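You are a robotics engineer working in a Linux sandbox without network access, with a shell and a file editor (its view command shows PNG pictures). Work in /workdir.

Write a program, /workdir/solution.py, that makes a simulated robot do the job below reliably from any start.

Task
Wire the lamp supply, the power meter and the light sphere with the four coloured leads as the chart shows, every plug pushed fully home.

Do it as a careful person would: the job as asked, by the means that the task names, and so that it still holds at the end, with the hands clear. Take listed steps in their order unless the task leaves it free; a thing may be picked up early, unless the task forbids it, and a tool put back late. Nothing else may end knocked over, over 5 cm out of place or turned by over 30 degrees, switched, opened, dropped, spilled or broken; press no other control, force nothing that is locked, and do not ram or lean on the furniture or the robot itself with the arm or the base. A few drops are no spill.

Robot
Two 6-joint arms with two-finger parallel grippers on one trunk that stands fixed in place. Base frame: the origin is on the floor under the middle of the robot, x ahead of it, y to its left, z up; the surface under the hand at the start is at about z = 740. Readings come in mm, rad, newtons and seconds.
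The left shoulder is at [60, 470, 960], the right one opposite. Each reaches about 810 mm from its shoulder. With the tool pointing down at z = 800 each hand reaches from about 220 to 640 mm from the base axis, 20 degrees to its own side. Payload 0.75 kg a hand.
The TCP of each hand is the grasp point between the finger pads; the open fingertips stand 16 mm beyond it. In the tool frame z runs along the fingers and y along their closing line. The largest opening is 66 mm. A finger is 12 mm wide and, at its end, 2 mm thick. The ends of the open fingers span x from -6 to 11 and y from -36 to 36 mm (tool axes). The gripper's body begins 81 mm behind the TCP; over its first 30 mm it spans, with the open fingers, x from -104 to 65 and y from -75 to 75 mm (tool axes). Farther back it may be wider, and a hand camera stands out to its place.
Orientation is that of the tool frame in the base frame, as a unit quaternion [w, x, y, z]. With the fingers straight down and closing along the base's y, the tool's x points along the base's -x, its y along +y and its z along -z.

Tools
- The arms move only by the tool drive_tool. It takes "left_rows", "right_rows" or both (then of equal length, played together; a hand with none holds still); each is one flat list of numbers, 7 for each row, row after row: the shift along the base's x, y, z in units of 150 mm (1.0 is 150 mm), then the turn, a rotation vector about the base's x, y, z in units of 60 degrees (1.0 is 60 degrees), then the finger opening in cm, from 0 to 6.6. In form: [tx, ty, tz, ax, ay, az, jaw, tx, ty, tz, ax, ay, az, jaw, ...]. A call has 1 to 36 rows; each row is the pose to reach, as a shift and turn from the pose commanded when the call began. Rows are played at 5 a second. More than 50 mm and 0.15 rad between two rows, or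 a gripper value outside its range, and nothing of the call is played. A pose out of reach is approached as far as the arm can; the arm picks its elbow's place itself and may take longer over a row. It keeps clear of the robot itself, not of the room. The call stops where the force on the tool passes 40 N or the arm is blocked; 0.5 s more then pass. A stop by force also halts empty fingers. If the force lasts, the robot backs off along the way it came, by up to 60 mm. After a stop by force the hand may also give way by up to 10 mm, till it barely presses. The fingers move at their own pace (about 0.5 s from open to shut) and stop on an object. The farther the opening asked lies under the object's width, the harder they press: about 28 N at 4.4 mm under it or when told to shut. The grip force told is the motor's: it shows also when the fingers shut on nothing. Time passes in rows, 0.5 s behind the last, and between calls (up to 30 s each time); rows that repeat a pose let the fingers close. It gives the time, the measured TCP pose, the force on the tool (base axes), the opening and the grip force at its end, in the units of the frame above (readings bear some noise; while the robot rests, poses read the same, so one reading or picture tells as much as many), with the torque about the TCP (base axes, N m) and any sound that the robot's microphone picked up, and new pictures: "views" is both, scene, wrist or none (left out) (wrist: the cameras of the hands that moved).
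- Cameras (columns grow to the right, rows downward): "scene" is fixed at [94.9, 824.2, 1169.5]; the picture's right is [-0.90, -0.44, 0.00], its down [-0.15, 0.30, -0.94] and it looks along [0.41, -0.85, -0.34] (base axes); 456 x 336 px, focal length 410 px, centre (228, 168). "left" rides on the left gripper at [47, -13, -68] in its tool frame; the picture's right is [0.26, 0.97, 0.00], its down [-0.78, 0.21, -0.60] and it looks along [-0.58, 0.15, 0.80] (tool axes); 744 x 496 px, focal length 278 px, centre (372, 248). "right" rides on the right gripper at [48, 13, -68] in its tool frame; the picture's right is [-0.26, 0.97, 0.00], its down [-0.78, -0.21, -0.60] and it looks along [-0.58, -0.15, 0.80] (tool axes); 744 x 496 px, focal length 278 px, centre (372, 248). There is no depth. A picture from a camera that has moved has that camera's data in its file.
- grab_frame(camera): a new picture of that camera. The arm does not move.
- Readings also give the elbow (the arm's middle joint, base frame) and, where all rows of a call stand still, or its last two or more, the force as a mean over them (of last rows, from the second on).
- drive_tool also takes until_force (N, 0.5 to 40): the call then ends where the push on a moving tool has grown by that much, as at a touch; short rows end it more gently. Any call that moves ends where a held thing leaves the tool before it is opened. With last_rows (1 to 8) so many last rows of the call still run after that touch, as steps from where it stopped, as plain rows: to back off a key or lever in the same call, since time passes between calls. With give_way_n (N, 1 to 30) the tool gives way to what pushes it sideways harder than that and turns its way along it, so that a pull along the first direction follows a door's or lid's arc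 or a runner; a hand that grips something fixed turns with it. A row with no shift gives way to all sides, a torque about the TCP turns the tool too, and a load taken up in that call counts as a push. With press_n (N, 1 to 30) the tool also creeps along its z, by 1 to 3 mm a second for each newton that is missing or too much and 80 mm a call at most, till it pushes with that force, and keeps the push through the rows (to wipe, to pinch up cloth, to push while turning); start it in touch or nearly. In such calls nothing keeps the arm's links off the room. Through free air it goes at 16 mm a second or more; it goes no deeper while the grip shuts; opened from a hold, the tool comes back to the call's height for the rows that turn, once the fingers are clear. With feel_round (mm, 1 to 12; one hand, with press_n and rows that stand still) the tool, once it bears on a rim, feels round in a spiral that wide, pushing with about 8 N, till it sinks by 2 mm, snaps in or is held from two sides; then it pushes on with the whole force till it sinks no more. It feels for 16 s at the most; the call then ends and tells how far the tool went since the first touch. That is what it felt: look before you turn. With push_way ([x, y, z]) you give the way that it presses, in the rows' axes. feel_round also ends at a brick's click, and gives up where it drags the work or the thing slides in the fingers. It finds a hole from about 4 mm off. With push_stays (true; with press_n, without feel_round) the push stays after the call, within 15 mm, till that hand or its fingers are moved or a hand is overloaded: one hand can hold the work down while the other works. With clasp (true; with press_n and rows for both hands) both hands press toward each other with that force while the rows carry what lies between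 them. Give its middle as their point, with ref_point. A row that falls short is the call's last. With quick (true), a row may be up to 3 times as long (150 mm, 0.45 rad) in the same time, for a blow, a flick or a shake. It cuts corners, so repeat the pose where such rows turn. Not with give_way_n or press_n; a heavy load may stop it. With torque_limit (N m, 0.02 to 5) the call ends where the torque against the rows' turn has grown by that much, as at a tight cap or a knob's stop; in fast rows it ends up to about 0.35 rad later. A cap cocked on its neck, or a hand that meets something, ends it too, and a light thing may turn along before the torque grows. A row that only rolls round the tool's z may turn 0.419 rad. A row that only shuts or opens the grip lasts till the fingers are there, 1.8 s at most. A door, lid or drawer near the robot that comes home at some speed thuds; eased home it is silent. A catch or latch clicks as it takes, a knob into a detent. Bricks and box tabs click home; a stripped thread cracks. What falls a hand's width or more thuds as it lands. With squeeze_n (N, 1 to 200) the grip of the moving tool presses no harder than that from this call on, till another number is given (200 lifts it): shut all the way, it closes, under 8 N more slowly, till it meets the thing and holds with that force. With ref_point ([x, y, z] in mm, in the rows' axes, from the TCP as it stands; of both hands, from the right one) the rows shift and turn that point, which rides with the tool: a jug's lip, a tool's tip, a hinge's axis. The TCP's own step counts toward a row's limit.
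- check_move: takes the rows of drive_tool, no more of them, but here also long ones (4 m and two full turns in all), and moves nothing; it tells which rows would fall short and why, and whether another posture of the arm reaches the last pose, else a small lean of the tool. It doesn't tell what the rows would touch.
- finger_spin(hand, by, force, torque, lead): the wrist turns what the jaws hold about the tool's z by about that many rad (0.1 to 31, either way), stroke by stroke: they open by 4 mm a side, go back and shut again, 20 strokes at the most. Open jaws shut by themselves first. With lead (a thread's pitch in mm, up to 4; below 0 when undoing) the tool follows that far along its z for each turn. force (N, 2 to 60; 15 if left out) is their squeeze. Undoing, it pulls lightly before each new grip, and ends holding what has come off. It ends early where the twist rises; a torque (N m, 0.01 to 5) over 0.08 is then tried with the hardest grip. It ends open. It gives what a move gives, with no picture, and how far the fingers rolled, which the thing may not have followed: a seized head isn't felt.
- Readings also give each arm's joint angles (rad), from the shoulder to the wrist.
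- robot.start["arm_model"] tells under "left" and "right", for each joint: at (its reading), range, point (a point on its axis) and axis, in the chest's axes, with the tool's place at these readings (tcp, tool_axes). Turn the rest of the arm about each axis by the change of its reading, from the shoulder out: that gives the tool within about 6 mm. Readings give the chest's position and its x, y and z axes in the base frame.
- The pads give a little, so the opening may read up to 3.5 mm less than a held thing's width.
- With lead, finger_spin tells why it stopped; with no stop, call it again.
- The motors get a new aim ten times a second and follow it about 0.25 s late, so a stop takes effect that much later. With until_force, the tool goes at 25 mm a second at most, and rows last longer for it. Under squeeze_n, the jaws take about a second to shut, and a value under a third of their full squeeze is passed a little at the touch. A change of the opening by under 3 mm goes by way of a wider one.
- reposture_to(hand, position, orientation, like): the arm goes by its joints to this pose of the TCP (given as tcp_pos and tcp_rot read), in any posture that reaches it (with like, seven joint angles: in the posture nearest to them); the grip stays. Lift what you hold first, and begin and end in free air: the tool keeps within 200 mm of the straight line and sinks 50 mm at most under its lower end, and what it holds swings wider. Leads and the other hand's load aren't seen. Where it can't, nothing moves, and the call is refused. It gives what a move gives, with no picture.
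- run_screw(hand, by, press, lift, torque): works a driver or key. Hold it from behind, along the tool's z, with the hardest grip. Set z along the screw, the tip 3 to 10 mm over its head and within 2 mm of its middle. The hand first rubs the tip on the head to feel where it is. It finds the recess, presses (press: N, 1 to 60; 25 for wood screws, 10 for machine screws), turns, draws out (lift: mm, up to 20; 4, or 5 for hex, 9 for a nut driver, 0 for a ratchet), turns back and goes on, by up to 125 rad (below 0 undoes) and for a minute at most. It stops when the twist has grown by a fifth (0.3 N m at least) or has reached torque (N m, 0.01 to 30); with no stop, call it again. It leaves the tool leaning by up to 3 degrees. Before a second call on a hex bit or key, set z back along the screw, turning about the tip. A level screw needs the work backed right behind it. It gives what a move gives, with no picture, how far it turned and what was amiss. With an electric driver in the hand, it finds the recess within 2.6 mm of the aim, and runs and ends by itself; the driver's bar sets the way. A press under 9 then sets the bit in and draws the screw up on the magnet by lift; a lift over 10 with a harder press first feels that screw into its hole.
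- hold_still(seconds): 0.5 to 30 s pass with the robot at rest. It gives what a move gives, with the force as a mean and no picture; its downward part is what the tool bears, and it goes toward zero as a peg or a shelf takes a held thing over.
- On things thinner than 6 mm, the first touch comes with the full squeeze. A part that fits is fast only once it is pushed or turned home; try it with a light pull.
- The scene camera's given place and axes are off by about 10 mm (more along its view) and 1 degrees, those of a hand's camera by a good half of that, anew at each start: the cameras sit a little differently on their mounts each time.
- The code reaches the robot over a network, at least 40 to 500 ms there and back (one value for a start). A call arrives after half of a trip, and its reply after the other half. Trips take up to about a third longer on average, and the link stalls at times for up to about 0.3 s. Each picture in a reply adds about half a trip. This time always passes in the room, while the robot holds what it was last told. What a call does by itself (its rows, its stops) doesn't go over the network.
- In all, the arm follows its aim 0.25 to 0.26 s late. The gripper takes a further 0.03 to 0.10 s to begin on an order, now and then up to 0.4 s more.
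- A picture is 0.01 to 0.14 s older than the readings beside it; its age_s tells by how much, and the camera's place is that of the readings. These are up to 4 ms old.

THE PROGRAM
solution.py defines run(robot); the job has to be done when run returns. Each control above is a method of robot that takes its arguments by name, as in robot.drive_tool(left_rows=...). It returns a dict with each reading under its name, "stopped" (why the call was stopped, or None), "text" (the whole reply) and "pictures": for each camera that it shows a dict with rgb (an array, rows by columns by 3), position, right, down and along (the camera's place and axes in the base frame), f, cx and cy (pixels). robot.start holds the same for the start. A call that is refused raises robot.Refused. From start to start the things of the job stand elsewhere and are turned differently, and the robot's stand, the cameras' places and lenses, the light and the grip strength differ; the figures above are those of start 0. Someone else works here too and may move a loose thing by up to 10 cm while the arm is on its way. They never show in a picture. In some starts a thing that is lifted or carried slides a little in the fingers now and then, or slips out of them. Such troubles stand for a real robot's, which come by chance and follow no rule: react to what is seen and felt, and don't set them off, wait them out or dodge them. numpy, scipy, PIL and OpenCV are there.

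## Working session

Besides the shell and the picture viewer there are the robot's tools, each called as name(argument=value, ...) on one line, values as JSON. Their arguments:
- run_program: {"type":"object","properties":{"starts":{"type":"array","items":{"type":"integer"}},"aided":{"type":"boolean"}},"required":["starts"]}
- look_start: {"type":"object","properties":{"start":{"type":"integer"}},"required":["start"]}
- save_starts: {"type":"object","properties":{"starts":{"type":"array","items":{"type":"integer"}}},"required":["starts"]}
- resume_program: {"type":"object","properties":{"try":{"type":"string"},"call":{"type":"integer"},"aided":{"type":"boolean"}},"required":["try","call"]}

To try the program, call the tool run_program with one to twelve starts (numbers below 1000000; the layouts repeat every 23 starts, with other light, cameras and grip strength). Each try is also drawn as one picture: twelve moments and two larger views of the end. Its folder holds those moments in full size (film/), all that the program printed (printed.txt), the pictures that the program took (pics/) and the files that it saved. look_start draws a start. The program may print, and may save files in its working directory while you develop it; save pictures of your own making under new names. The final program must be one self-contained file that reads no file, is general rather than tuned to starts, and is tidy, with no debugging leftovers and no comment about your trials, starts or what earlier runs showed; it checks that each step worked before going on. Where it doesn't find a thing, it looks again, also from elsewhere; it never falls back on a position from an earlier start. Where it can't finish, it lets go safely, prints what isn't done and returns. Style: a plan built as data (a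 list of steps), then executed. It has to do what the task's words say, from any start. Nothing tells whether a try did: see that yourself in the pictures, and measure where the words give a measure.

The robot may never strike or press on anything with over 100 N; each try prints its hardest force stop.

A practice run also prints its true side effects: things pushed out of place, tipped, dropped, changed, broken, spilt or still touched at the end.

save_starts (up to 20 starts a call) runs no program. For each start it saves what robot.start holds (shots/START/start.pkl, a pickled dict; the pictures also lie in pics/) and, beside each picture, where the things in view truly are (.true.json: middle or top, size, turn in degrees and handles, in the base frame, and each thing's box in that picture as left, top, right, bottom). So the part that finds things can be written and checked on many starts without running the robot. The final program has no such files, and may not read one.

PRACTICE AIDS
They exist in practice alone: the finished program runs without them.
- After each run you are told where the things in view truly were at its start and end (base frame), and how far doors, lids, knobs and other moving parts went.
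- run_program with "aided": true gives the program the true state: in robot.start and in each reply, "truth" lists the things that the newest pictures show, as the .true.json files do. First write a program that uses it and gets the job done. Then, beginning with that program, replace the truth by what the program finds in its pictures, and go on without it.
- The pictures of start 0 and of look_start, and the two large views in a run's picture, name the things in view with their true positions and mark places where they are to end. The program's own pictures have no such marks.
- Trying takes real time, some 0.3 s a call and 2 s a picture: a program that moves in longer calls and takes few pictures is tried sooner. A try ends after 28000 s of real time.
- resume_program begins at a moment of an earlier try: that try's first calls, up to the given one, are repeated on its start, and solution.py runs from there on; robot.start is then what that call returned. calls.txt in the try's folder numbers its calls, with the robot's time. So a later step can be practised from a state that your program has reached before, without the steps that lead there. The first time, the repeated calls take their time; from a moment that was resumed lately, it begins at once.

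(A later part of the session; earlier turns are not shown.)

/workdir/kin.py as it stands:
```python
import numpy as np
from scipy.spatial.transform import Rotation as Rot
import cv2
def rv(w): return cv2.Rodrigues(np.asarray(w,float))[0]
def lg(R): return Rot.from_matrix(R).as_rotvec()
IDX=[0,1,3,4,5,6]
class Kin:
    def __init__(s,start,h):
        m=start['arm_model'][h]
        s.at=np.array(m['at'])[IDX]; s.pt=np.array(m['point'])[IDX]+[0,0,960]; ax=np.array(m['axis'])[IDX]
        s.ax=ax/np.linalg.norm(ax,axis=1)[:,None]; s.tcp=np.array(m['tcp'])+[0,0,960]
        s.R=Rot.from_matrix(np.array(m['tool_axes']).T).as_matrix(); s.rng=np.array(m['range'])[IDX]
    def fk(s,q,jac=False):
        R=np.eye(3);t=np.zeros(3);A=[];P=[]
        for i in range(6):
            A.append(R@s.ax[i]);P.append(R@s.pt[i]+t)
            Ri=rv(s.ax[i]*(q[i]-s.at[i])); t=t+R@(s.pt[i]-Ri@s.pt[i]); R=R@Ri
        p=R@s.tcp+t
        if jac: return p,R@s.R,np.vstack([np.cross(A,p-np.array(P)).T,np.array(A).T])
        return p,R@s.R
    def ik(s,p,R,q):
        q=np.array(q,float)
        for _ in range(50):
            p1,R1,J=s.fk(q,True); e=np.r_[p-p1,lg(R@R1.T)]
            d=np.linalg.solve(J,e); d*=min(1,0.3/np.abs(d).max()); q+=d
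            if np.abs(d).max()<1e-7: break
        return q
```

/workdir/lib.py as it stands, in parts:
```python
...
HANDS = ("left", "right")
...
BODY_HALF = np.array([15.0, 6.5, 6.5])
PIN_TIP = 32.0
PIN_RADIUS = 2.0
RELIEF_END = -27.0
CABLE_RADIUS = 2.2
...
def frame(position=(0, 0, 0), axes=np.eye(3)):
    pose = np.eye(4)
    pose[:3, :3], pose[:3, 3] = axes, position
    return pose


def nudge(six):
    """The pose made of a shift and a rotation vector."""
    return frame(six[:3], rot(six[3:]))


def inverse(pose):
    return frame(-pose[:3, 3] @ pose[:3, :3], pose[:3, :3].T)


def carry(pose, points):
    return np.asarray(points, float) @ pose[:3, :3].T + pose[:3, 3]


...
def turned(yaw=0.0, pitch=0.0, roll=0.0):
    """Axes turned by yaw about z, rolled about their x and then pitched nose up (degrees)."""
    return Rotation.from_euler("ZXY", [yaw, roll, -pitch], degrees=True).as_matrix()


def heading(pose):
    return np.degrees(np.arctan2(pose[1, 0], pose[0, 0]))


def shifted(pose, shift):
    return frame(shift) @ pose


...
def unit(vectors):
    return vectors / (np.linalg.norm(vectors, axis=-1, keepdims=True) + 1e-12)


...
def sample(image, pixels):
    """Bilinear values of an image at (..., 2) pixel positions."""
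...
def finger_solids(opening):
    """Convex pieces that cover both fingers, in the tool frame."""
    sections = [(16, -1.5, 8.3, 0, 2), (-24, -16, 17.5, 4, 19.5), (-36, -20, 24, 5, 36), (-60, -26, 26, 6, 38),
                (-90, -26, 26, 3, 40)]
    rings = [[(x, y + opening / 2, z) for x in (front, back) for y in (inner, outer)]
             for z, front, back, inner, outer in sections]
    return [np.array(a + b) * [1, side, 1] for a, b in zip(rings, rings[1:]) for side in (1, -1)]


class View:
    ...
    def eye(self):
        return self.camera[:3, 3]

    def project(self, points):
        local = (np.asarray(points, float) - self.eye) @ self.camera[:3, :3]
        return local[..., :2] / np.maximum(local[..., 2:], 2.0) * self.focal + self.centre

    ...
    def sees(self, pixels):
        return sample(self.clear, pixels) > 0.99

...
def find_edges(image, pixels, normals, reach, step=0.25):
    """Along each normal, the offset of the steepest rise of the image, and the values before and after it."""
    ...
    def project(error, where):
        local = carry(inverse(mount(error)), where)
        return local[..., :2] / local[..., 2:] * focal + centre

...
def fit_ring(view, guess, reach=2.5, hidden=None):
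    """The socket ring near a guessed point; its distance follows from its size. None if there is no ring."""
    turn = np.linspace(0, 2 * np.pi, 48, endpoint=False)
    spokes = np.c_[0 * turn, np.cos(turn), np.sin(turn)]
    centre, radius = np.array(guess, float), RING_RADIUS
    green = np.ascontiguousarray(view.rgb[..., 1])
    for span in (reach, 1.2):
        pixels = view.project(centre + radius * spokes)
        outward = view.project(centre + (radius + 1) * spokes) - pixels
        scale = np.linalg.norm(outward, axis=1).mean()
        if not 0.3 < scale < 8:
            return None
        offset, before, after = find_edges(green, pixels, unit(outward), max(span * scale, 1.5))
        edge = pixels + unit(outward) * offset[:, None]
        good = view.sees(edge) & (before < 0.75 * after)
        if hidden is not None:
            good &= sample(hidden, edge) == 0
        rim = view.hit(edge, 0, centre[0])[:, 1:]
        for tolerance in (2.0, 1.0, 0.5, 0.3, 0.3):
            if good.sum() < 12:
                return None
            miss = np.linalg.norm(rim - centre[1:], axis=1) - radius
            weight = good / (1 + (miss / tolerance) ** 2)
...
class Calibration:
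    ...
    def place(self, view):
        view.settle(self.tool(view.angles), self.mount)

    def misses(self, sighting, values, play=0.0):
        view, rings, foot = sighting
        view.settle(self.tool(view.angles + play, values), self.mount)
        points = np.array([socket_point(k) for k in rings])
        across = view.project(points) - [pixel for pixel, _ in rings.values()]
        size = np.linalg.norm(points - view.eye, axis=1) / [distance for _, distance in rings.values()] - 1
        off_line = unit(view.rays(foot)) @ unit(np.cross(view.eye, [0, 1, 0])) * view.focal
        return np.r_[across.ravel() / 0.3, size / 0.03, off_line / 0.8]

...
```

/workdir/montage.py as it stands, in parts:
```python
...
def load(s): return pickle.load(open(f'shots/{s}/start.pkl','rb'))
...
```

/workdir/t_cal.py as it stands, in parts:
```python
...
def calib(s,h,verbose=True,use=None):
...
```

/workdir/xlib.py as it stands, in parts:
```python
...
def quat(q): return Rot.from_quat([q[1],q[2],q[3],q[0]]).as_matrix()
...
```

View /workdir/tmp/m.png

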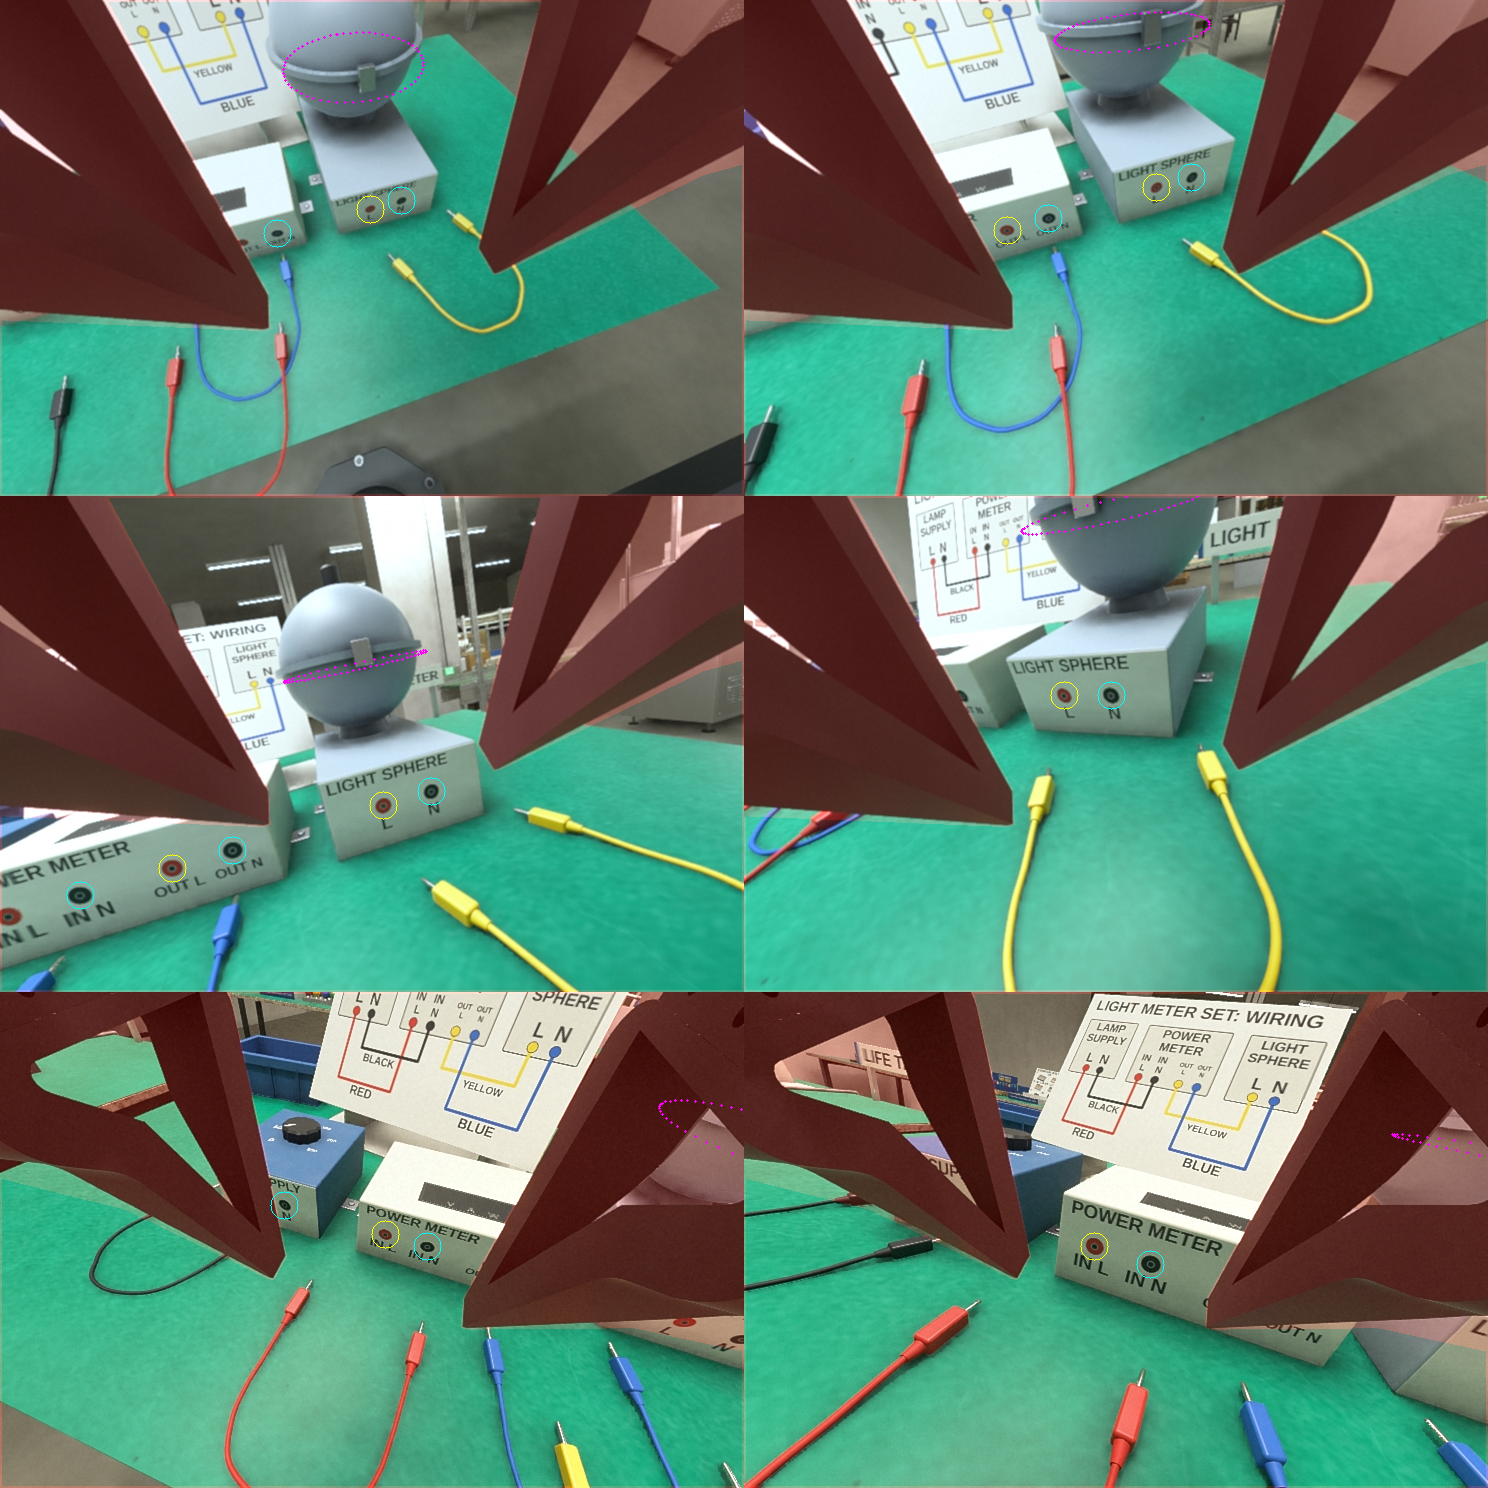

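```bash
cd /workdir && cat > an2.py <<'E'
import pickle,numpy as np,sys
from kin import *
from xlib import quat
np.set_printoptions(precision=1,suppress=True,linewidth=200)
for s in (0,3,13):
  L=pickle.load(open(f'runs/004_start{s}/log.pkl','rb'))
  st=L[0][1]
  for h,rg in(('left',range(14,78)),('right',range(91,155))):
    K=Kin(st,h); D=[];T=[];M=[];G=[]
    qp=None
    for i in rg:
        tag,r,c=L[i]
        q=np.array(r[h+'_joint angles'])[IDX]
        pm,Rm=np.array(r[h+'_tcp_pos']),quat(r[h+'_tcp_rot'])
        qm=K.ik(pm,Rm,q); qc=K.ik(*c[h],q)
        J=K.fk(qm,True)[2]; tau=J.T@np.r_[np.array(r[h+'_force'])/1000,r[h+'_torque']]
        D.append((qc-qm)*1000);T.append(tau);M.append((qm-(qm if qp is None else qp))*1000);qp=qm;G.append(tag)
    D=np.array(D);T=np.array(T);M=np.array(M);G=np.array(G)
    k=np.array([np.polyfit(D[:,j]/1000,T[:,j],1) for j in range(6)])
    print(s,h,'k',k[:,0],'noise mrad',np.array([np.std(T[:,j]-np.polyval(k[j],D[:,j]/1000))/abs(k[j,0])*1000 for j in range(6)]))
    up=[D[(M[:,j]>15)&(G=='id'),j] for j in range(6)];dn=[D[(M[:,j]<-15)&(G=='id'),j] for j in range(6)]
    print('     half gap',np.array([(np.median(a)-np.median(b))/2 for a,b in zip(up,dn)]),'sd',np.array([np.std(np.r_[a-a.mean(),b-b.mean()]) for a,b in zip(up,dn)]),'ramp range/2',np.ptp(D[G=='ramp'],axis=0)/2)
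E
python3 an2.py
```

```text
0 left k [  30.8  -26.4 -162.4   12.7   83.9   -0.4] noise mrad [ 13.5  25.7   5.7  12.4  11.6 149.5]
     half gap [-0.6 13.8 10.4  0.5  5.   0.1] sd [ 4.   3.5  5.7  8.5  4.6 11.5] ramp range/2 [ 5.7 14.7 11.2  8.3  4.1 10.8]
0 right k [  40.   -20.7 -184.9    2.2   98.3   -0.2] noise mrad [ 11.6  30.    4.6  75.7   9.2 255.3]
     half gap [ 2.6 15.  11.6 -0.5  6.6 -1.8] sd [1.8 2.4 4.3 6.9 5.6 7.8] ramp range/2 [ 5.2 15.4  9.8  4.3  3.6  4.7]
3 left k [  34.9  -16.5 -191.6    6.6  103.7    0.1] noise mrad [ 14.2  36.2   4.9  28.7  10.9 497.9]
     half gap [ 1.6 14.2 12.9 -0.4  6.8 -1.7] sd [2.8 3.3 4.7 6.5 4.1 9. ] ramp range/2 [ 5.4 14.4 11.6  4.   2.9  4.6]
3 right k [  21.4  -12.2 -203.9    6.7  133.7    1.5] noise mrad [21.  45.8  3.6 24.5  5.7 31.3]
     half gap [ 1.4 13.7 10.   1.5  6.  -0.5] sd [1.3 2.2 3.9 3.6 3.9 7.2] ramp range/2 [ 4.4 13.9  9.7  5.5  5.5  7. ]
13 left k [  49.8  -21.6 -172.2    7.9   83.2   -1.1] noise mrad [ 8.9 27.3  6.  22.5 12.3 41. ]
     half gap [ 1.1 15.7 11.5 -1.8  6.6 -4.2] sd [3.2 3.3 5.3 7.5 4.7 9.1] ramp range/2 [ 4.7 14.   9.3  5.3  5.3  6. ]
13 right k [  24.8  -10.  -238.7    2.3  105.7    0. ] noise mrad [  18.9   59.6    3.2   83.4   10.2 7798.6]
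     half gap [ 2.  14.  10.7  3.4  4.8  2.2] sd [1.9 2.4 3.5 6.  3.5 7. ] ramp range/2 [ 4.5 14.4  9.7  4.6  3.5  6.9]
```

```bash
cd /workdir && cat > an3.py <<'E'
import pickle,numpy as np,sys
from kin import *
from xlib import quat
np.set_printoptions(precision=1,suppress=True,linewidth=200)
for h,rg in(('left',range(14,78)),):
  DD=[];FF=[]
  for s in (0,3,13):
    L=pickle.load(open(f'runs/004_start{s}/log.pkl','rb'));st=L[0][1]
    K=Kin(st,h); D=[];F=[]
    for i in rg:
        tag,r,c=L[i]
        q=np.array(r[h+'_joint angles'])[IDX]
        pm,Rm=np.array(r[h+'_tcp_pos']),quat(r[h+'_tcp_rot'])
        qm=K.ik(pm,Rm,q); qc=K.ik(*c[h],q);J=K.fk(qm,True)[2]
        D.append(qc-qm);F.append(np.r_[r[h+'_force'],r[h+'_torque']])
    DD+=list(D-np.mean(D,0));FF+=list(F-np.mean(F,0))
  D=np.array(DD);F=np.array(FF);A=np.linalg.lstsq(D,F,rcond=None)[0];print(A.T,np.std(F-D@A,0)*[1,1,1,100,100,100]);J[:3]/=1000
  print(J[:3].T@A.T[:3]);print(J[3:].T@A.T[3:])
E
python3 an3.py
```

```text
[[ 226.1 -230.3  221.6   51.9  177.   -72.8]
 [-156.   310.9 -313.5  -63.2 -237.3   89.6]
 [  44.9  244.9  103.2   29.2  -61.4    7.4]
 [   7.8   -1.2    0.    13.   -13.3    6.7]
 [  15.6   -1.9   -0.2    0.3   -2.9   -4.4]
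 [  12.5   -1.7    0.1    0.6   -4.5   -4.3]] [1.1 1.4 0.7 9.8 5.4 5.3]
[[ -26.   -24.6   28.5    3.2   18.4   -4.9]
 [ -52.8  -70.6  -95.7  -23.8   -6.3   10.4]
 [-107.1   68.9 -169.   -38.1  -89.3   39.6]
 [ -22.7    2.5  -19.4   -5.2   -8.5    4.7]
 [ -42.4   64.9  -73.8  -15.5  -52.8   20.6]
 [  -0.     0.    -0.    -0.    -0.     0. ]]
[[-12.5   1.7  -0.1  -0.6   4.5   4.3]
 [ 15.5  -2.1  -0.1  10.6 -12.4   2.8]
 [ 15.5  -2.1  -0.1  10.6 -12.4   2.8]
 [ 13.9  -1.7  -0.1  -5.7   1.8  -8.6]
 [ 16.1  -2.3  -0.   11.7 -14.2   3. ]
 [  8.4  -1.1   0.1  -4.8   1.4  -6.7]]
```

```bash
cd /workdir
python3 - <<'E'
p='src/b_pictures.py';s=open(p).read()
s=s.replace("(-24, -16, 17.5, 4, 19.5), (-36, -20, 24, 5, 36), (-60, -26, 26, 6, 38),","(-24, -16, 16.8, 4, 19.5), (-36, -20, 21, 5, 33), (-60, -26, 24, 6, 36),")
s=s.replace("size / 0.03","size / 0.12")
s=s.replace("green = np.ascontiguousarray(view.rgb[..., 1])","green = view.rgb[..., 1] ** 2")
s=s.replace("(before < 0.75 * after)","(before < 0.56 * after)")
open(p,'w').write(s)
E
cat > src/c_plugs.py <<'E'
# ---------------------------------------------------------------- plugs

COLOURS = ("red", "black", "yellow", "blue")
# Mixes of red, green and blue that rise from a plug of that colour to what lies round it.
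CONTRAST = {"red": (-1, 1, 0), "black": (0.3, 1, 0), "yellow": (-1, 0, 1), "blue": (0, 1, -1)}


def colour_masks(rgb):
    """For each colour of lead, how much each pixel looks like it (0 to 1)."""
    red, green, blue = np.moveaxis(cv2.GaussianBlur(rgb, (0, 0), 0.6), -1, 0)

    def over(a, b, low, high):
        return np.clip(((a - b) / (a + b + 30) - low) / (high - low), 0, 1)

    masks = {"yellow": over(np.minimum(red, green), blue, 0.06, 0.16) * over(green - blue, red - green, 0.0, 0.1),
             "blue": over(blue, np.maximum(red, green), 0.02, 0.10) * over(blue, red, 0.08, 0.16)}
    masks["red"] = over(red, green, 0.06, 0.16) * (1 - masks["yellow"])
    table = cv2.medianBlur(green.astype(np.uint8), 101).astype(np.float32)
    grey = (1 - over(green, red, 0.05, 0.13)) * over(np.maximum(table, 140), green, -0.02, 0.06)
    dark = np.clip((65 - np.maximum(green, red)) / 20, 0, 1)
    masks["black"] = np.maximum(grey, dark) * np.clip(1 - 2 * sum(masks.values()), 0, 1)
    return masks


def rod(*stations):
    """Points round the x axis, at (x, radius) stations."""
    turn = np.linspace(0, 2 * np.pi, 16, endpoint=False)
    return np.array([(x, radius * np.cos(a), radius * np.sin(a)) for x, radius in stations for a in turn])


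BEVEL = 1.5
BODY = np.array([np.multiply(side, BODY_HALF - BEVEL + BEVEL * unit(np.array(way, float)))
                 for side in itertools.product((1, -1), repeat=3)
                 for way in itertools.product((0, 1), repeat=3) if any(way)])
RELIEF = rod((-BODY_HALF[0], 5.0), (RELIEF_END, 3.2))
PIN = rod((BODY_HALF[0], PIN_RADIUS), (PIN_TIP - 1.5, PIN_RADIUS), (PIN_TIP, 1.0))
CABLE_STUB = rod((RELIEF_END, CABLE_RADIUS), (RELIEF_END - 12, CABLE_RADIUS + 1))


def hull_of(view, pose, solid):
    pixels = view.project(carry(pose, solid))
    order = cv2.convexHull(pixels.astype(np.float32), returnPoints=False)[:, 0]
    sides = np.roll(pixels[order], -1, 0) - pixels[order]
    return solid[order], pixels[order], sides


def plug_outline(view, pose, counts=(44, 20)):
    """Points of a plug that make its outline in this view (plug frame), and the outward normals there (pixels)."""
    hulls = [hull_of(view, pose, solid) for solid in (BODY, RELIEF, PIN, CABLE_STUB)]
    outline = []
    for part, count in enumerate(counts):
        corners, _, sides = hulls[part]
        ends = np.r_[0, np.cumsum(np.linalg.norm(sides, axis=1))]
        at = np.interp((np.arange(count) + 0.5) / count * ends[-1], ends, np.arange(len(ends)))
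        side, share = at.astype(int) % len(corners), (at % 1)[:, None]
        points = corners[side] * (1 - share) + np.roll(corners, -1, 0)[side] * share
        normals = unit(sides[side])[:, ::-1] * [1, -1]
        beside = view.project(carry(pose, points)) + normals
        free = np.ones(count, bool)
        for other, (_, pixels, edges) in enumerate(hulls):
            if other != part:
                free &= ((beside[:, None] - pixels) * unit(edges)[:, ::-1] * [1, -1]).sum(2).max(1) > 0.7
        outline.append((points[free], normals[free]))
    return [np.concatenate(column) for column in zip(*outline)]


def plug_match(view, mask, pose):
    """The share of a plug's outline that has its colour inside and not outside, and the share that is in sight."""
    points, normals = plug_outline(view, pose)
    pixels = view.project(carry(pose, points))
    gap = max(1.6, 1.1 * view.focal / np.linalg.norm(pose[:3, 3] - view.eye))
    seen = view.sees(pixels + gap * normals) & view.sees(pixels - gap * normals)
    fits = sample(mask, pixels - gap * normals) - sample(mask, pixels + gap * normals) > 0.35
    return (fits & seen).sum() / max(seen.sum(), 1), seen.mean()


def fit_plug(views, colour, pose, spread, reaches=(3.0, 2.0, 1.2, 1.0)):
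    """Lay a plug's outline on the edges in the pictures. The spread is how far it may leave the given pose."""
    images = [view.rgb @ np.float32(CONTRAST[colour]) for view in views]
    error = np.zeros(6)
    for reach in reaches:
        now = pose @ nudge(error)
        rows, wanted = [np.diag(1 / np.array(spread))], [-error / spread]
        for view, image in zip(views, images):
            scale = view.focal / np.linalg.norm(now[:3, 3] - view.eye)
            points, normals = plug_outline(view, now)
            pixels = view.project(carry(now, points))
            offset, before, after = find_edges(image, pixels, normals, max(reach * scale, 1.5))
            edge = pixels + normals * offset[:, None]
            good = view.sees(edge + 2 * normals) & view.sees(edge - normals) & (after - before > 20)
            weight = good / 0.7 / np.sqrt(1 + (offset / max(0.4 * reach * scale, 0.7)) ** 4)
            slopes = [((view.project(carry(pose @ nudge(error + step), points)) - pixels) * normals).sum(1) / 1e-4
                      for step in np.eye(6) * 1e-4]
            rows.append(np.transpose(slopes) * weight[:, None])
            wanted.append(offset * weight)
        error += np.linalg.lstsq(np.vstack(rows), np.concatenate(wanted), rcond=None)[0]
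    return pose @ nudge(error)


LYING_SPREAD = (6, 6, 2.5, 0.15, 0.06, 0.3)


def find_plugs(view, colour, mask, height=BODY_HALF[2]):
    """Plugs of one colour that lie about level at this height in front of the panels: [(match, pose)]."""
    corner = np.array([-380.0, view.eye[1] - 400])
    grid = np.stack(np.meshgrid(np.arange(380.0) + corner[0], np.arange(800.0) + corner[1], [height],
                                indexing="ij"), -1)[:, :, 0]
    flat = sample(mask * view.clear, view.project(grid)) > 0.5
    depth = cv2.distanceTransform(flat.astype(np.uint8), cv2.DIST_L2, 5)
    count, labels, stats, middles = cv2.connectedComponentsWithStats((depth > 4.8).astype(np.uint8))
    inner = [(x, y, 0) for x in (-12, -6, 0, 6, 12) for y in (-4, 4)] + [(x, 0, 0) for x in range(-36, -17, 3)]
    outer = [(x, y, 0) for x in range(-24, 17, 8) for y in (-13, 13)] + [(x, y, 0) for x in (23, 28, 36, 40)
                                                                       for y in (-3, 0, 3)]
    trials = [frame((x, y, 0), turned(yaw)) for yaw in range(0, 360, 10) for x in (-6, -3, 0, 3, 6)
              for y in (-6, -3, 0, 3, 6)]
    inner, outer = (np.array([carry(trial, points) for trial in trials]) for points in (inner, outer))
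    found = []
    for label in range(1, count):
        middle = np.r_[corner + middles[label][::-1], height]
        if not 15 < stats[label, cv2.CC_STAT_AREA] < 1500 or unit(view.eye - middle)[2] < 0.3:
            continue
        scores = sample(mask, view.project(middle + inner)).mean(1) - sample(mask, view.project(middle + outer)).mean(1)
        if scores.max() < 0.45:
            continue
        pose = fit_plug([view], colour, shifted(trials[scores.argmax()], middle), LYING_SPREAD)
        match, seen = plug_match(view, mask, pose)
        if match > 0.6 and seen > 0.7:
            found.append((match * seen, pose))
    return sorted(found, key=lambda entry: -entry[0])


E
cat src/[a-y]_*.py > lib.py; python3 t_cal.py | grep foot
cat > t_plug.py <<'E'
from t_cal import *
ims=[]
for s in(0,3,13):
    for h in HANDS:
        cal,V,L=calib(s,h,False)
        B={0:[-510,0,-740],3:[-502,-51,-740],13:[-552,-52,-740]}[s]
        T=[(t['name'].split()[0],np.array(t['centre'])+B,t['yaw']+90) for t in L[0][1]['truth'] if 'plug' in t['name']]
        E={c:[] for c in COLOURS};miss=[];false=[];t0=time.time()
        for k,v in enumerate(V):
            M=colour_masks(v.rgb)
            for c in COLOURS:
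                F=find_plugs(v,c,M[c])
                for q,p in F:
                    d=[(np.linalg.norm(p[:3,3]-x),i) for i,(cc,x,y) in enumerate(T) if cc==c];dd,i=min(d);dy=(heading(p)-T[i][2]+180)%360-180
                    if dd>12 or abs(dy)>15: false.append((k,c,round(q,2),round(dd),round(dy)))
                    else: E[c].append(np.r_[p[:3,3]-T[i][1],dy,q])
                for cc,x,y in T:
                    if cc==c and v.sees(v.project(carry(frame(x,turned(y)),np.r_[BODY,RELIEF]))).all() and unit(v.eye-x)[2]>0.33 and not any(np.linalg.norm(p[:3,3]-x)<12 for q,p in F): miss.append((k,c))
        print(s,h,'miss',miss,'false',false,round((time.time()-t0)/len(V),2))
        for c in COLOURS:
            if E[c]: print('   ',c,len(E[c]),np.mean(E[c],0),np.std(E[c],0))
E
python3 t_plug.py
```

```text
    [-502.23   -0.86 -742.17] [ 23.19   1.49   1.32  47.12 -34.22  28.72] [ 0.33 -0.01 -0.01] [ 0.8   0.53 -0.27] 0.07 foot -0.13 size 0.07
    [-517.17    1.59 -741.95] [ 20.8    5.47  -4.45 -60.67 -10.39  27.55] [-0.21 -0.29 -0.24] [ 0.26 -1.94  0.26] 0.16 foot -0.1 size 0.13
    [-503.06  -50.16 -743.5 ] [ 4.74 -2.77 -4.77 13.91 10.04 35.82] [-0.19  0.18 -0.54] [-5.02 -4.48 -0.32] 0.18 foot 0.01 size -0.01
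    [-500.27  -51.93 -741.23] [-8.34  1.3   2.12 23.73  0.27 36.81] [-0.16  0.93 -0.29] [-1.34  0.01  0.34] 0.18 foot -0.01 size 0.09
    [-557.59  -50.82 -738.04] [-18.01   7.04   2.72 -53.56  19.77 -12.42] [-0.08  0.3   0.78] [1.18 1.95 0.12] 0.22 foot -0.04 size 0.11
    [-545.19  -53.74 -744.89] [-21.09  -9.28  -2.81  79.7   -0.57  37.57] [0.27 0.89 0.2 ] [-4.83  6.09  0.34] 0.11 foot -0.04 size -0.09
0 left miss [(0, 'black'), (4, 'black'), (5, 'black'), (5, 'black'), (8, 'black'), (9, 'blue'), (11, 'black'), (11, 'black')] false [(9, 'blue', np.float64(0.98), 13, 0)] 0.17
    red 12 [ 1.75  0.74 -1.69 -0.13  0.94] [3.61 1.12 1.28 1.13 0.07]
    black 1 [ 1.18  0.42 -0.24 -1.23  0.81] [0. 0. 0. 0. 0.]
    yellow 1 [ 2.6  -0.65 -0.89  1.5   0.98] [0. 0. 0. 0. 0.]
    blue 7 [ 3.94 -1.69 -1.58 -0.88  0.96] [1.31 1.2  0.98 0.8  0.05]
0 right miss [] false [] 0.17
    red 6 [ 1.05  0.32 -0.78  0.43  0.95] [1.31 0.94 0.47 1.2  0.11]
    black 1 [-0.45 -3.99  0.66 -8.14  0.73] [0. 0. 0. 0. 0.]
    yellow 8 [ 1.64 -0.44 -0.86  0.23  0.93] [1.21 0.5  1.08 2.51 0.08]
    blue 17 [ 2.09 -0.34 -2.42  0.46  0.93] [2.22 1.83 1.46 4.22 0.15]
3 left miss [(0, 'black'), (1, 'black'), (2, 'black'), (3, 'black'), (4, 'black'), (4, 'black'), (10, 'black'), (11, 'black'), (12, 'black'), (12, 'black')] false [(0, 'black', np.float64(0.91), 10, 179)] 0.17
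    red 8 [-6.69  1.14 -1.63  0.65  0.97] [0.89 0.51 1.21 0.85 0.04]
    black 3 [-4.99  0.01 -4.12 -0.6   0.7 ] [0.93 0.76 1.34 0.69 0.1 ]
    yellow 2 [-6.81  2.97  0.43  0.27  0.97] [0.48 0.6  0.93 0.49 0.01]
    blue 12 [-4.29  0.36 -2.75  0.79  0.89] [1.56 1.46 1.78 2.24 0.15]
3 right miss [(0, 'black'), (1, 'black'), (3, 'yellow'), (4, 'yellow'), (4, 'yellow'), (8, 'yellow')] false [(3, 'yellow', np.float64(0.69), 17, -11), (9, 'yellow', np.float64(0.73), 5, -30)] 0.17
    red 10 [-6.31  0.83 -2.41 -0.63  0.89] [2.06 1.27 1.98 2.54 0.12]
    yellow 12 [-5.91  1.27 -1.35  0.18  0.91] [1.46 1.57 1.71 1.14 0.09]
    blue 14 [-5.1   0.31 -2.26 -0.23  0.92] [1.87 1.13 1.39 0.98 0.11]
13 left miss [(7, 'blue'), (9, 'blue'), (12, 'black')] false [(0, 'black', np.float64(0.76), 11, 179), (9, 'blue', np.float64(0.98), 12, -1)] 0.2
    red 10 [-3.78  0.98 -0.89 -0.6   0.93] [4.43 3.3  1.55 1.83 0.07]
    black 5 [-6.36  2.32 -0.94  0.16  0.92] [0.51 0.78 0.82 0.54 0.02]
    yellow 2 [-6.42  2.55  0.11 -0.08  0.97] [0.07 0.02 0.13 0.42 0.01]
    blue 16 [-3.89  1.38 -2.88 -0.55  0.93] [2.79 2.25 1.97 1.32 0.08]
13 right miss [(0, 'black'), (6, 'blue'), (11, 'blue')] false [] 0.18
    red 7 [-7.94  1.75 -2.12  0.81  0.93] [1.18 0.83 1.13 0.62 0.09]
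    yellow 16 [-6.66  1.25 -0.63 -1.06  0.95] [2.06 1.26 1.36 3.06 0.12]
    blue 9 [-5.87  1.42 -2.23 -0.07  0.94] [1.29 0.84 1.3  0.83 0.1 ]/workdir/lib.py:474: RuntimeWarning: divide by zero encountered in divide
  return np.clip(((a - b) / (a + b + 30) - low) / (high - low), 0, 1)
```

```bash
cd /workdir && cat > t_mask.py <<'E'
from t_cal import *
def mvis(rgb):
    M=colour_masks(rgb)
    return (M['red'][...,None]*[255,0,0]+M['yellow'][...,None]*[255,255,0]+M['blue'][...,None]*[0,80,255]+M['black'][...,None]*[255,255,255]).clip(0,255)
if __name__=='__main__':
  rows=[]
  for s,h,k in((0,'left',4),(3,'left',4),(3,'right',4)):
    v=calib(s,h,False)[1][k]
    rows.append(np.hstack([v.rgb[::-1,::-1],mvis(v.rgb)[::-1,::-1]])[200:])
  cv2.imwrite('tmp/m.png',np.vstack(rows)[...,::-1].astype(np.uint8))
E
python3 t_mask.py 2>/dev/null
```

```text
(no output)
```

View /workdir/tmp/m.png

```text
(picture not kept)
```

```bash
cd /workdir && python3 - <<'E'
p='src/c_plugs.py';s=open(p).read()
i=s.index('def find_plugs')
s=s[:i]+'''TRIALS = [frame(axes=turned(yaw)) @ frame((x, y, 0)) for yaw in range(0, 360, 10) for x in range(-12, 13, 3)
          for y in (-4, -2, 0, 2, 4)]
INSIDE = [(x, y, 0) for x in (-13, -6, 0, 6, 10, 13) for y in (-4.5, 4.5)] + [(x, 0, 0) for x in range(-45, -17, 4)]
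OUTSIDE = ([(x, y, 0) for x in range(-12, 13, 8) for y in (-11, 11)] + [(x, y, 0) for x in (19, 23) for y in (-5, 5)]
           + [(x, y, 0) for x in (-20, -25) for y in (-8, 8)] + [(x, 0, 0) for x in (36, 40, 44)])
TRIAL_INSIDE, TRIAL_OUTSIDE = (np.array([carry(trial, points) for trial in TRIALS]) for points in (INSIDE, OUTSIDE))


def cable_share(view, mask, pose, side):
    """How much cable of the mask's colour leaves the plug's rear (side -1) or lies before its pin (side 1)."""
    fan = [[(side * x, slope * (x - 27), 0) for x in range(36, 52, 3)] for slope in np.linspace(-0.5, 0.5, 11)]
    return sample(mask * view.clear, view.project(carry(pose, fan))).mean(1).max()


def find_plugs(view, colour, mask, height=BODY_HALF[2]):
    """Plugs of one colour that lie about level at this height in front of the panels: [(match, pose)]."""
    grid = np.stack(np.meshgrid(np.arange(-400.0, -5), np.arange(-400.0, 400) + view.eye[1], [height],
                                indexing="ij"), -1)[:, :, 0]
    flat = sample(mask * view.clear, view.project(grid)) > 0.5
    depth = cv2.GaussianBlur(cv2.distanceTransform(flat.astype(np.uint8), cv2.DIST_L2, 5), (0, 0), 2.5)
    peaks = (depth == cv2.dilate(depth, np.ones((21, 21)))) & (depth > 3.8) & (depth < 18)
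    found = []
    for seed in grid[peaks]:
        if unit(view.eye - seed)[2] < 0.3:
            continue
        outside = np.minimum(*(sample(mask, view.project(seed + TRIAL_OUTSIDE + [0, 0, z])) for z in (-5, 5)))
        scores = sample(mask, view.project(seed + TRIAL_INSIDE)).mean(1) - outside.mean(1)
        if scores.max() < 0.6:
            continue
        pose = fit_plug([view], colour, shifted(TRIALS[scores.argmax()], seed), LYING_SPREAD)
        match, seen = plug_match(view, mask, pose)
        tail = cable_share(view, mask, pose, -1) - cable_share(view, mask, pose, 1)
        if match > 0.55 and seen > 0.7:
            found.append((match * seen * (0.85 + 0.15 * tail), pose))
    return distinct(found)


def distinct(found, apart=14):
    """The best of the (match, pose) entries, no two of them in one place."""
    kept = []
    for match, pose in sorted(found, key=lambda entry: -entry[0]):
        if all(np.linalg.norm(carry(inverse(other), pose[:3, 3]) * [0.5, 1.2, 0.5]) > apart for _, other in kept):
            kept.append((match, pose))
    return kept


'''
s=s.replace("LYING_SPREAD = (6, 6, 2.5, 0.15, 0.06, 0.3)\n\n\n","LYING_SPREAD = (6, 6, 1.5, 0.1, 0.05, 0.3)\n")
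s=s.replace("over(green - blue, red - green, 0.0, 0.1)","over(2 * green, red + blue, 0.0, 0.03)")
s=s.replace("images = [view.rgb @ np.float32(CONTRAST[colour]) for view in views]","images = [view.rgb ** 2 / 255 @ np.float32(CONTRAST[colour]) for view in views]")
s=s.replace("(after - before > 20)","(after - before > 10)")
s=s.replace("gap = max(1.6, 1.1 *","gap = max(2.2, 1.5 *")
open(p,'w').write(s)
p='t_plug.py';s=open(p).read()
s=s.replace("3:[-502,-51,-740],13:[-552,-52,-740]","3:[-508,-50,-740],13:[-558,-50,-740]").replace("round(q,2)","round(float(q),2)")
s=s.replace("""        for c in COLOURS:
            if E[c]: print('   ',c,len(E[c]),np.mean(E[c],0),np.std(E[c],0))""","""        for c in COLOURS: EE[c]+=E[c]
for c in COLOURS:
    print('   ',c,len(EE[c]),np.mean(EE[c],0),np.std(EE[c],0))
    A=np.concatenate(RR[c]);x=A[:,0]
    print('        resid mm: front',np.median(A[x>13.6,1]).round(2),'side',np.median(A[abs(x)<13,1]).round(2),'rear',np.median(A[(x<-13.6)&(x>-15.01),1]).round(2),'cone',np.median(A[(x<-15.1)&(x>-21),1]).round(2),np.median(A[(x<-21)&(x>-26.9),1]).round(2))""")
s=s.replace("ims=[]","EE={c:[] for c in COLOURS};RR={c:[] for c in COLOURS}")
s=s.replace("else: E[c].append(np.r_[p[:3,3]-T[i][1],dy,q])","""else:
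                        E[c].append(np.r_[p[:3,3]-T[i][1],dy,q]);D=np.linalg.norm(p[:3,3]-v.eye)
                        if D<230:
                            p=fit_plug([v],c,frame([*p[:2,3],6.5],turned(T[i][2])),(6,6,.01,1e-4,1e-4,.1));P,N=plug_outline(v,p)
                            o=find_edges(v.rgb**2/255@np.float32(CONTRAST[c]),v.project(carry(p,P)),N,2)[0];RR[c].append(np.c_[P[:,0],o*D/278])""")
open(p,'w').write(s)
E
cat src/[a-y]_*.py > lib.py; python3 t_plug.py
```

```text
0 left miss [(4, 'black'), (5, 'black'), (5, 'black'), (8, 'black')] false [(0, 'black', 0.94, 3, 179)] 0.09
0 right miss [] false [(1, 'black', 0.69, 1, 179), (9, 'blue', 0.36, 9, 134)] 0.09
3 left miss [(0, 'black'), (0, 'black'), (4, 'black'), (6, 'red'), (11, 'black')] false [] 0.08
3 right miss [] false [(2, 'yellow', 0.55, 6, 21), (9, 'yellow', 0.59, 8, 174)] 0.08
13 left miss [(0, 'black'), (3, 'blue'), (9, 'red'), (9, 'blue')] false [(6, 'black', 0.7, 6, -17), (8, 'blue', 0.48, 16, 144), (9, 'red', 0.81, 12, 1), (9, 'red', 0.79, 17, -1), (9, 'blue', 1.0, 18, -3)] 0.09
13 right miss [] false [(4, 'yellow', 0.43, 3, 146)] 0.08
    red 46 [-0.01  0.13 -0.91 -0.04  0.91] [2.89 1.67 1.11 1.38 0.12]
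        resid mm: front -0.16 side -0.33 rear -0.16 cone -0.81 -0.67
    black 22 [-1.57 -0.98 -0.45  1.35  0.76] [2.08 1.39 0.83 3.83 0.16]
        resid mm: front -0.15 side -0.31 rear 0.0 cone 0.53 0.13
    yellow 43 [ 0.03  0.28 -0.93 -1.    0.93] [1.95 1.2  0.9  2.31 0.11]
        resid mm: front -0.37 side -0.38 rear -0.19 cone -0.79 -0.75
    blue 78 [-0.1  -0.36 -1.11 -0.82  0.91] [2.62 1.44 1.13 2.66 0.14]
        resid mm: front -0.8 side -0.75 rear 0.0 cone -0.99 -0.8
```

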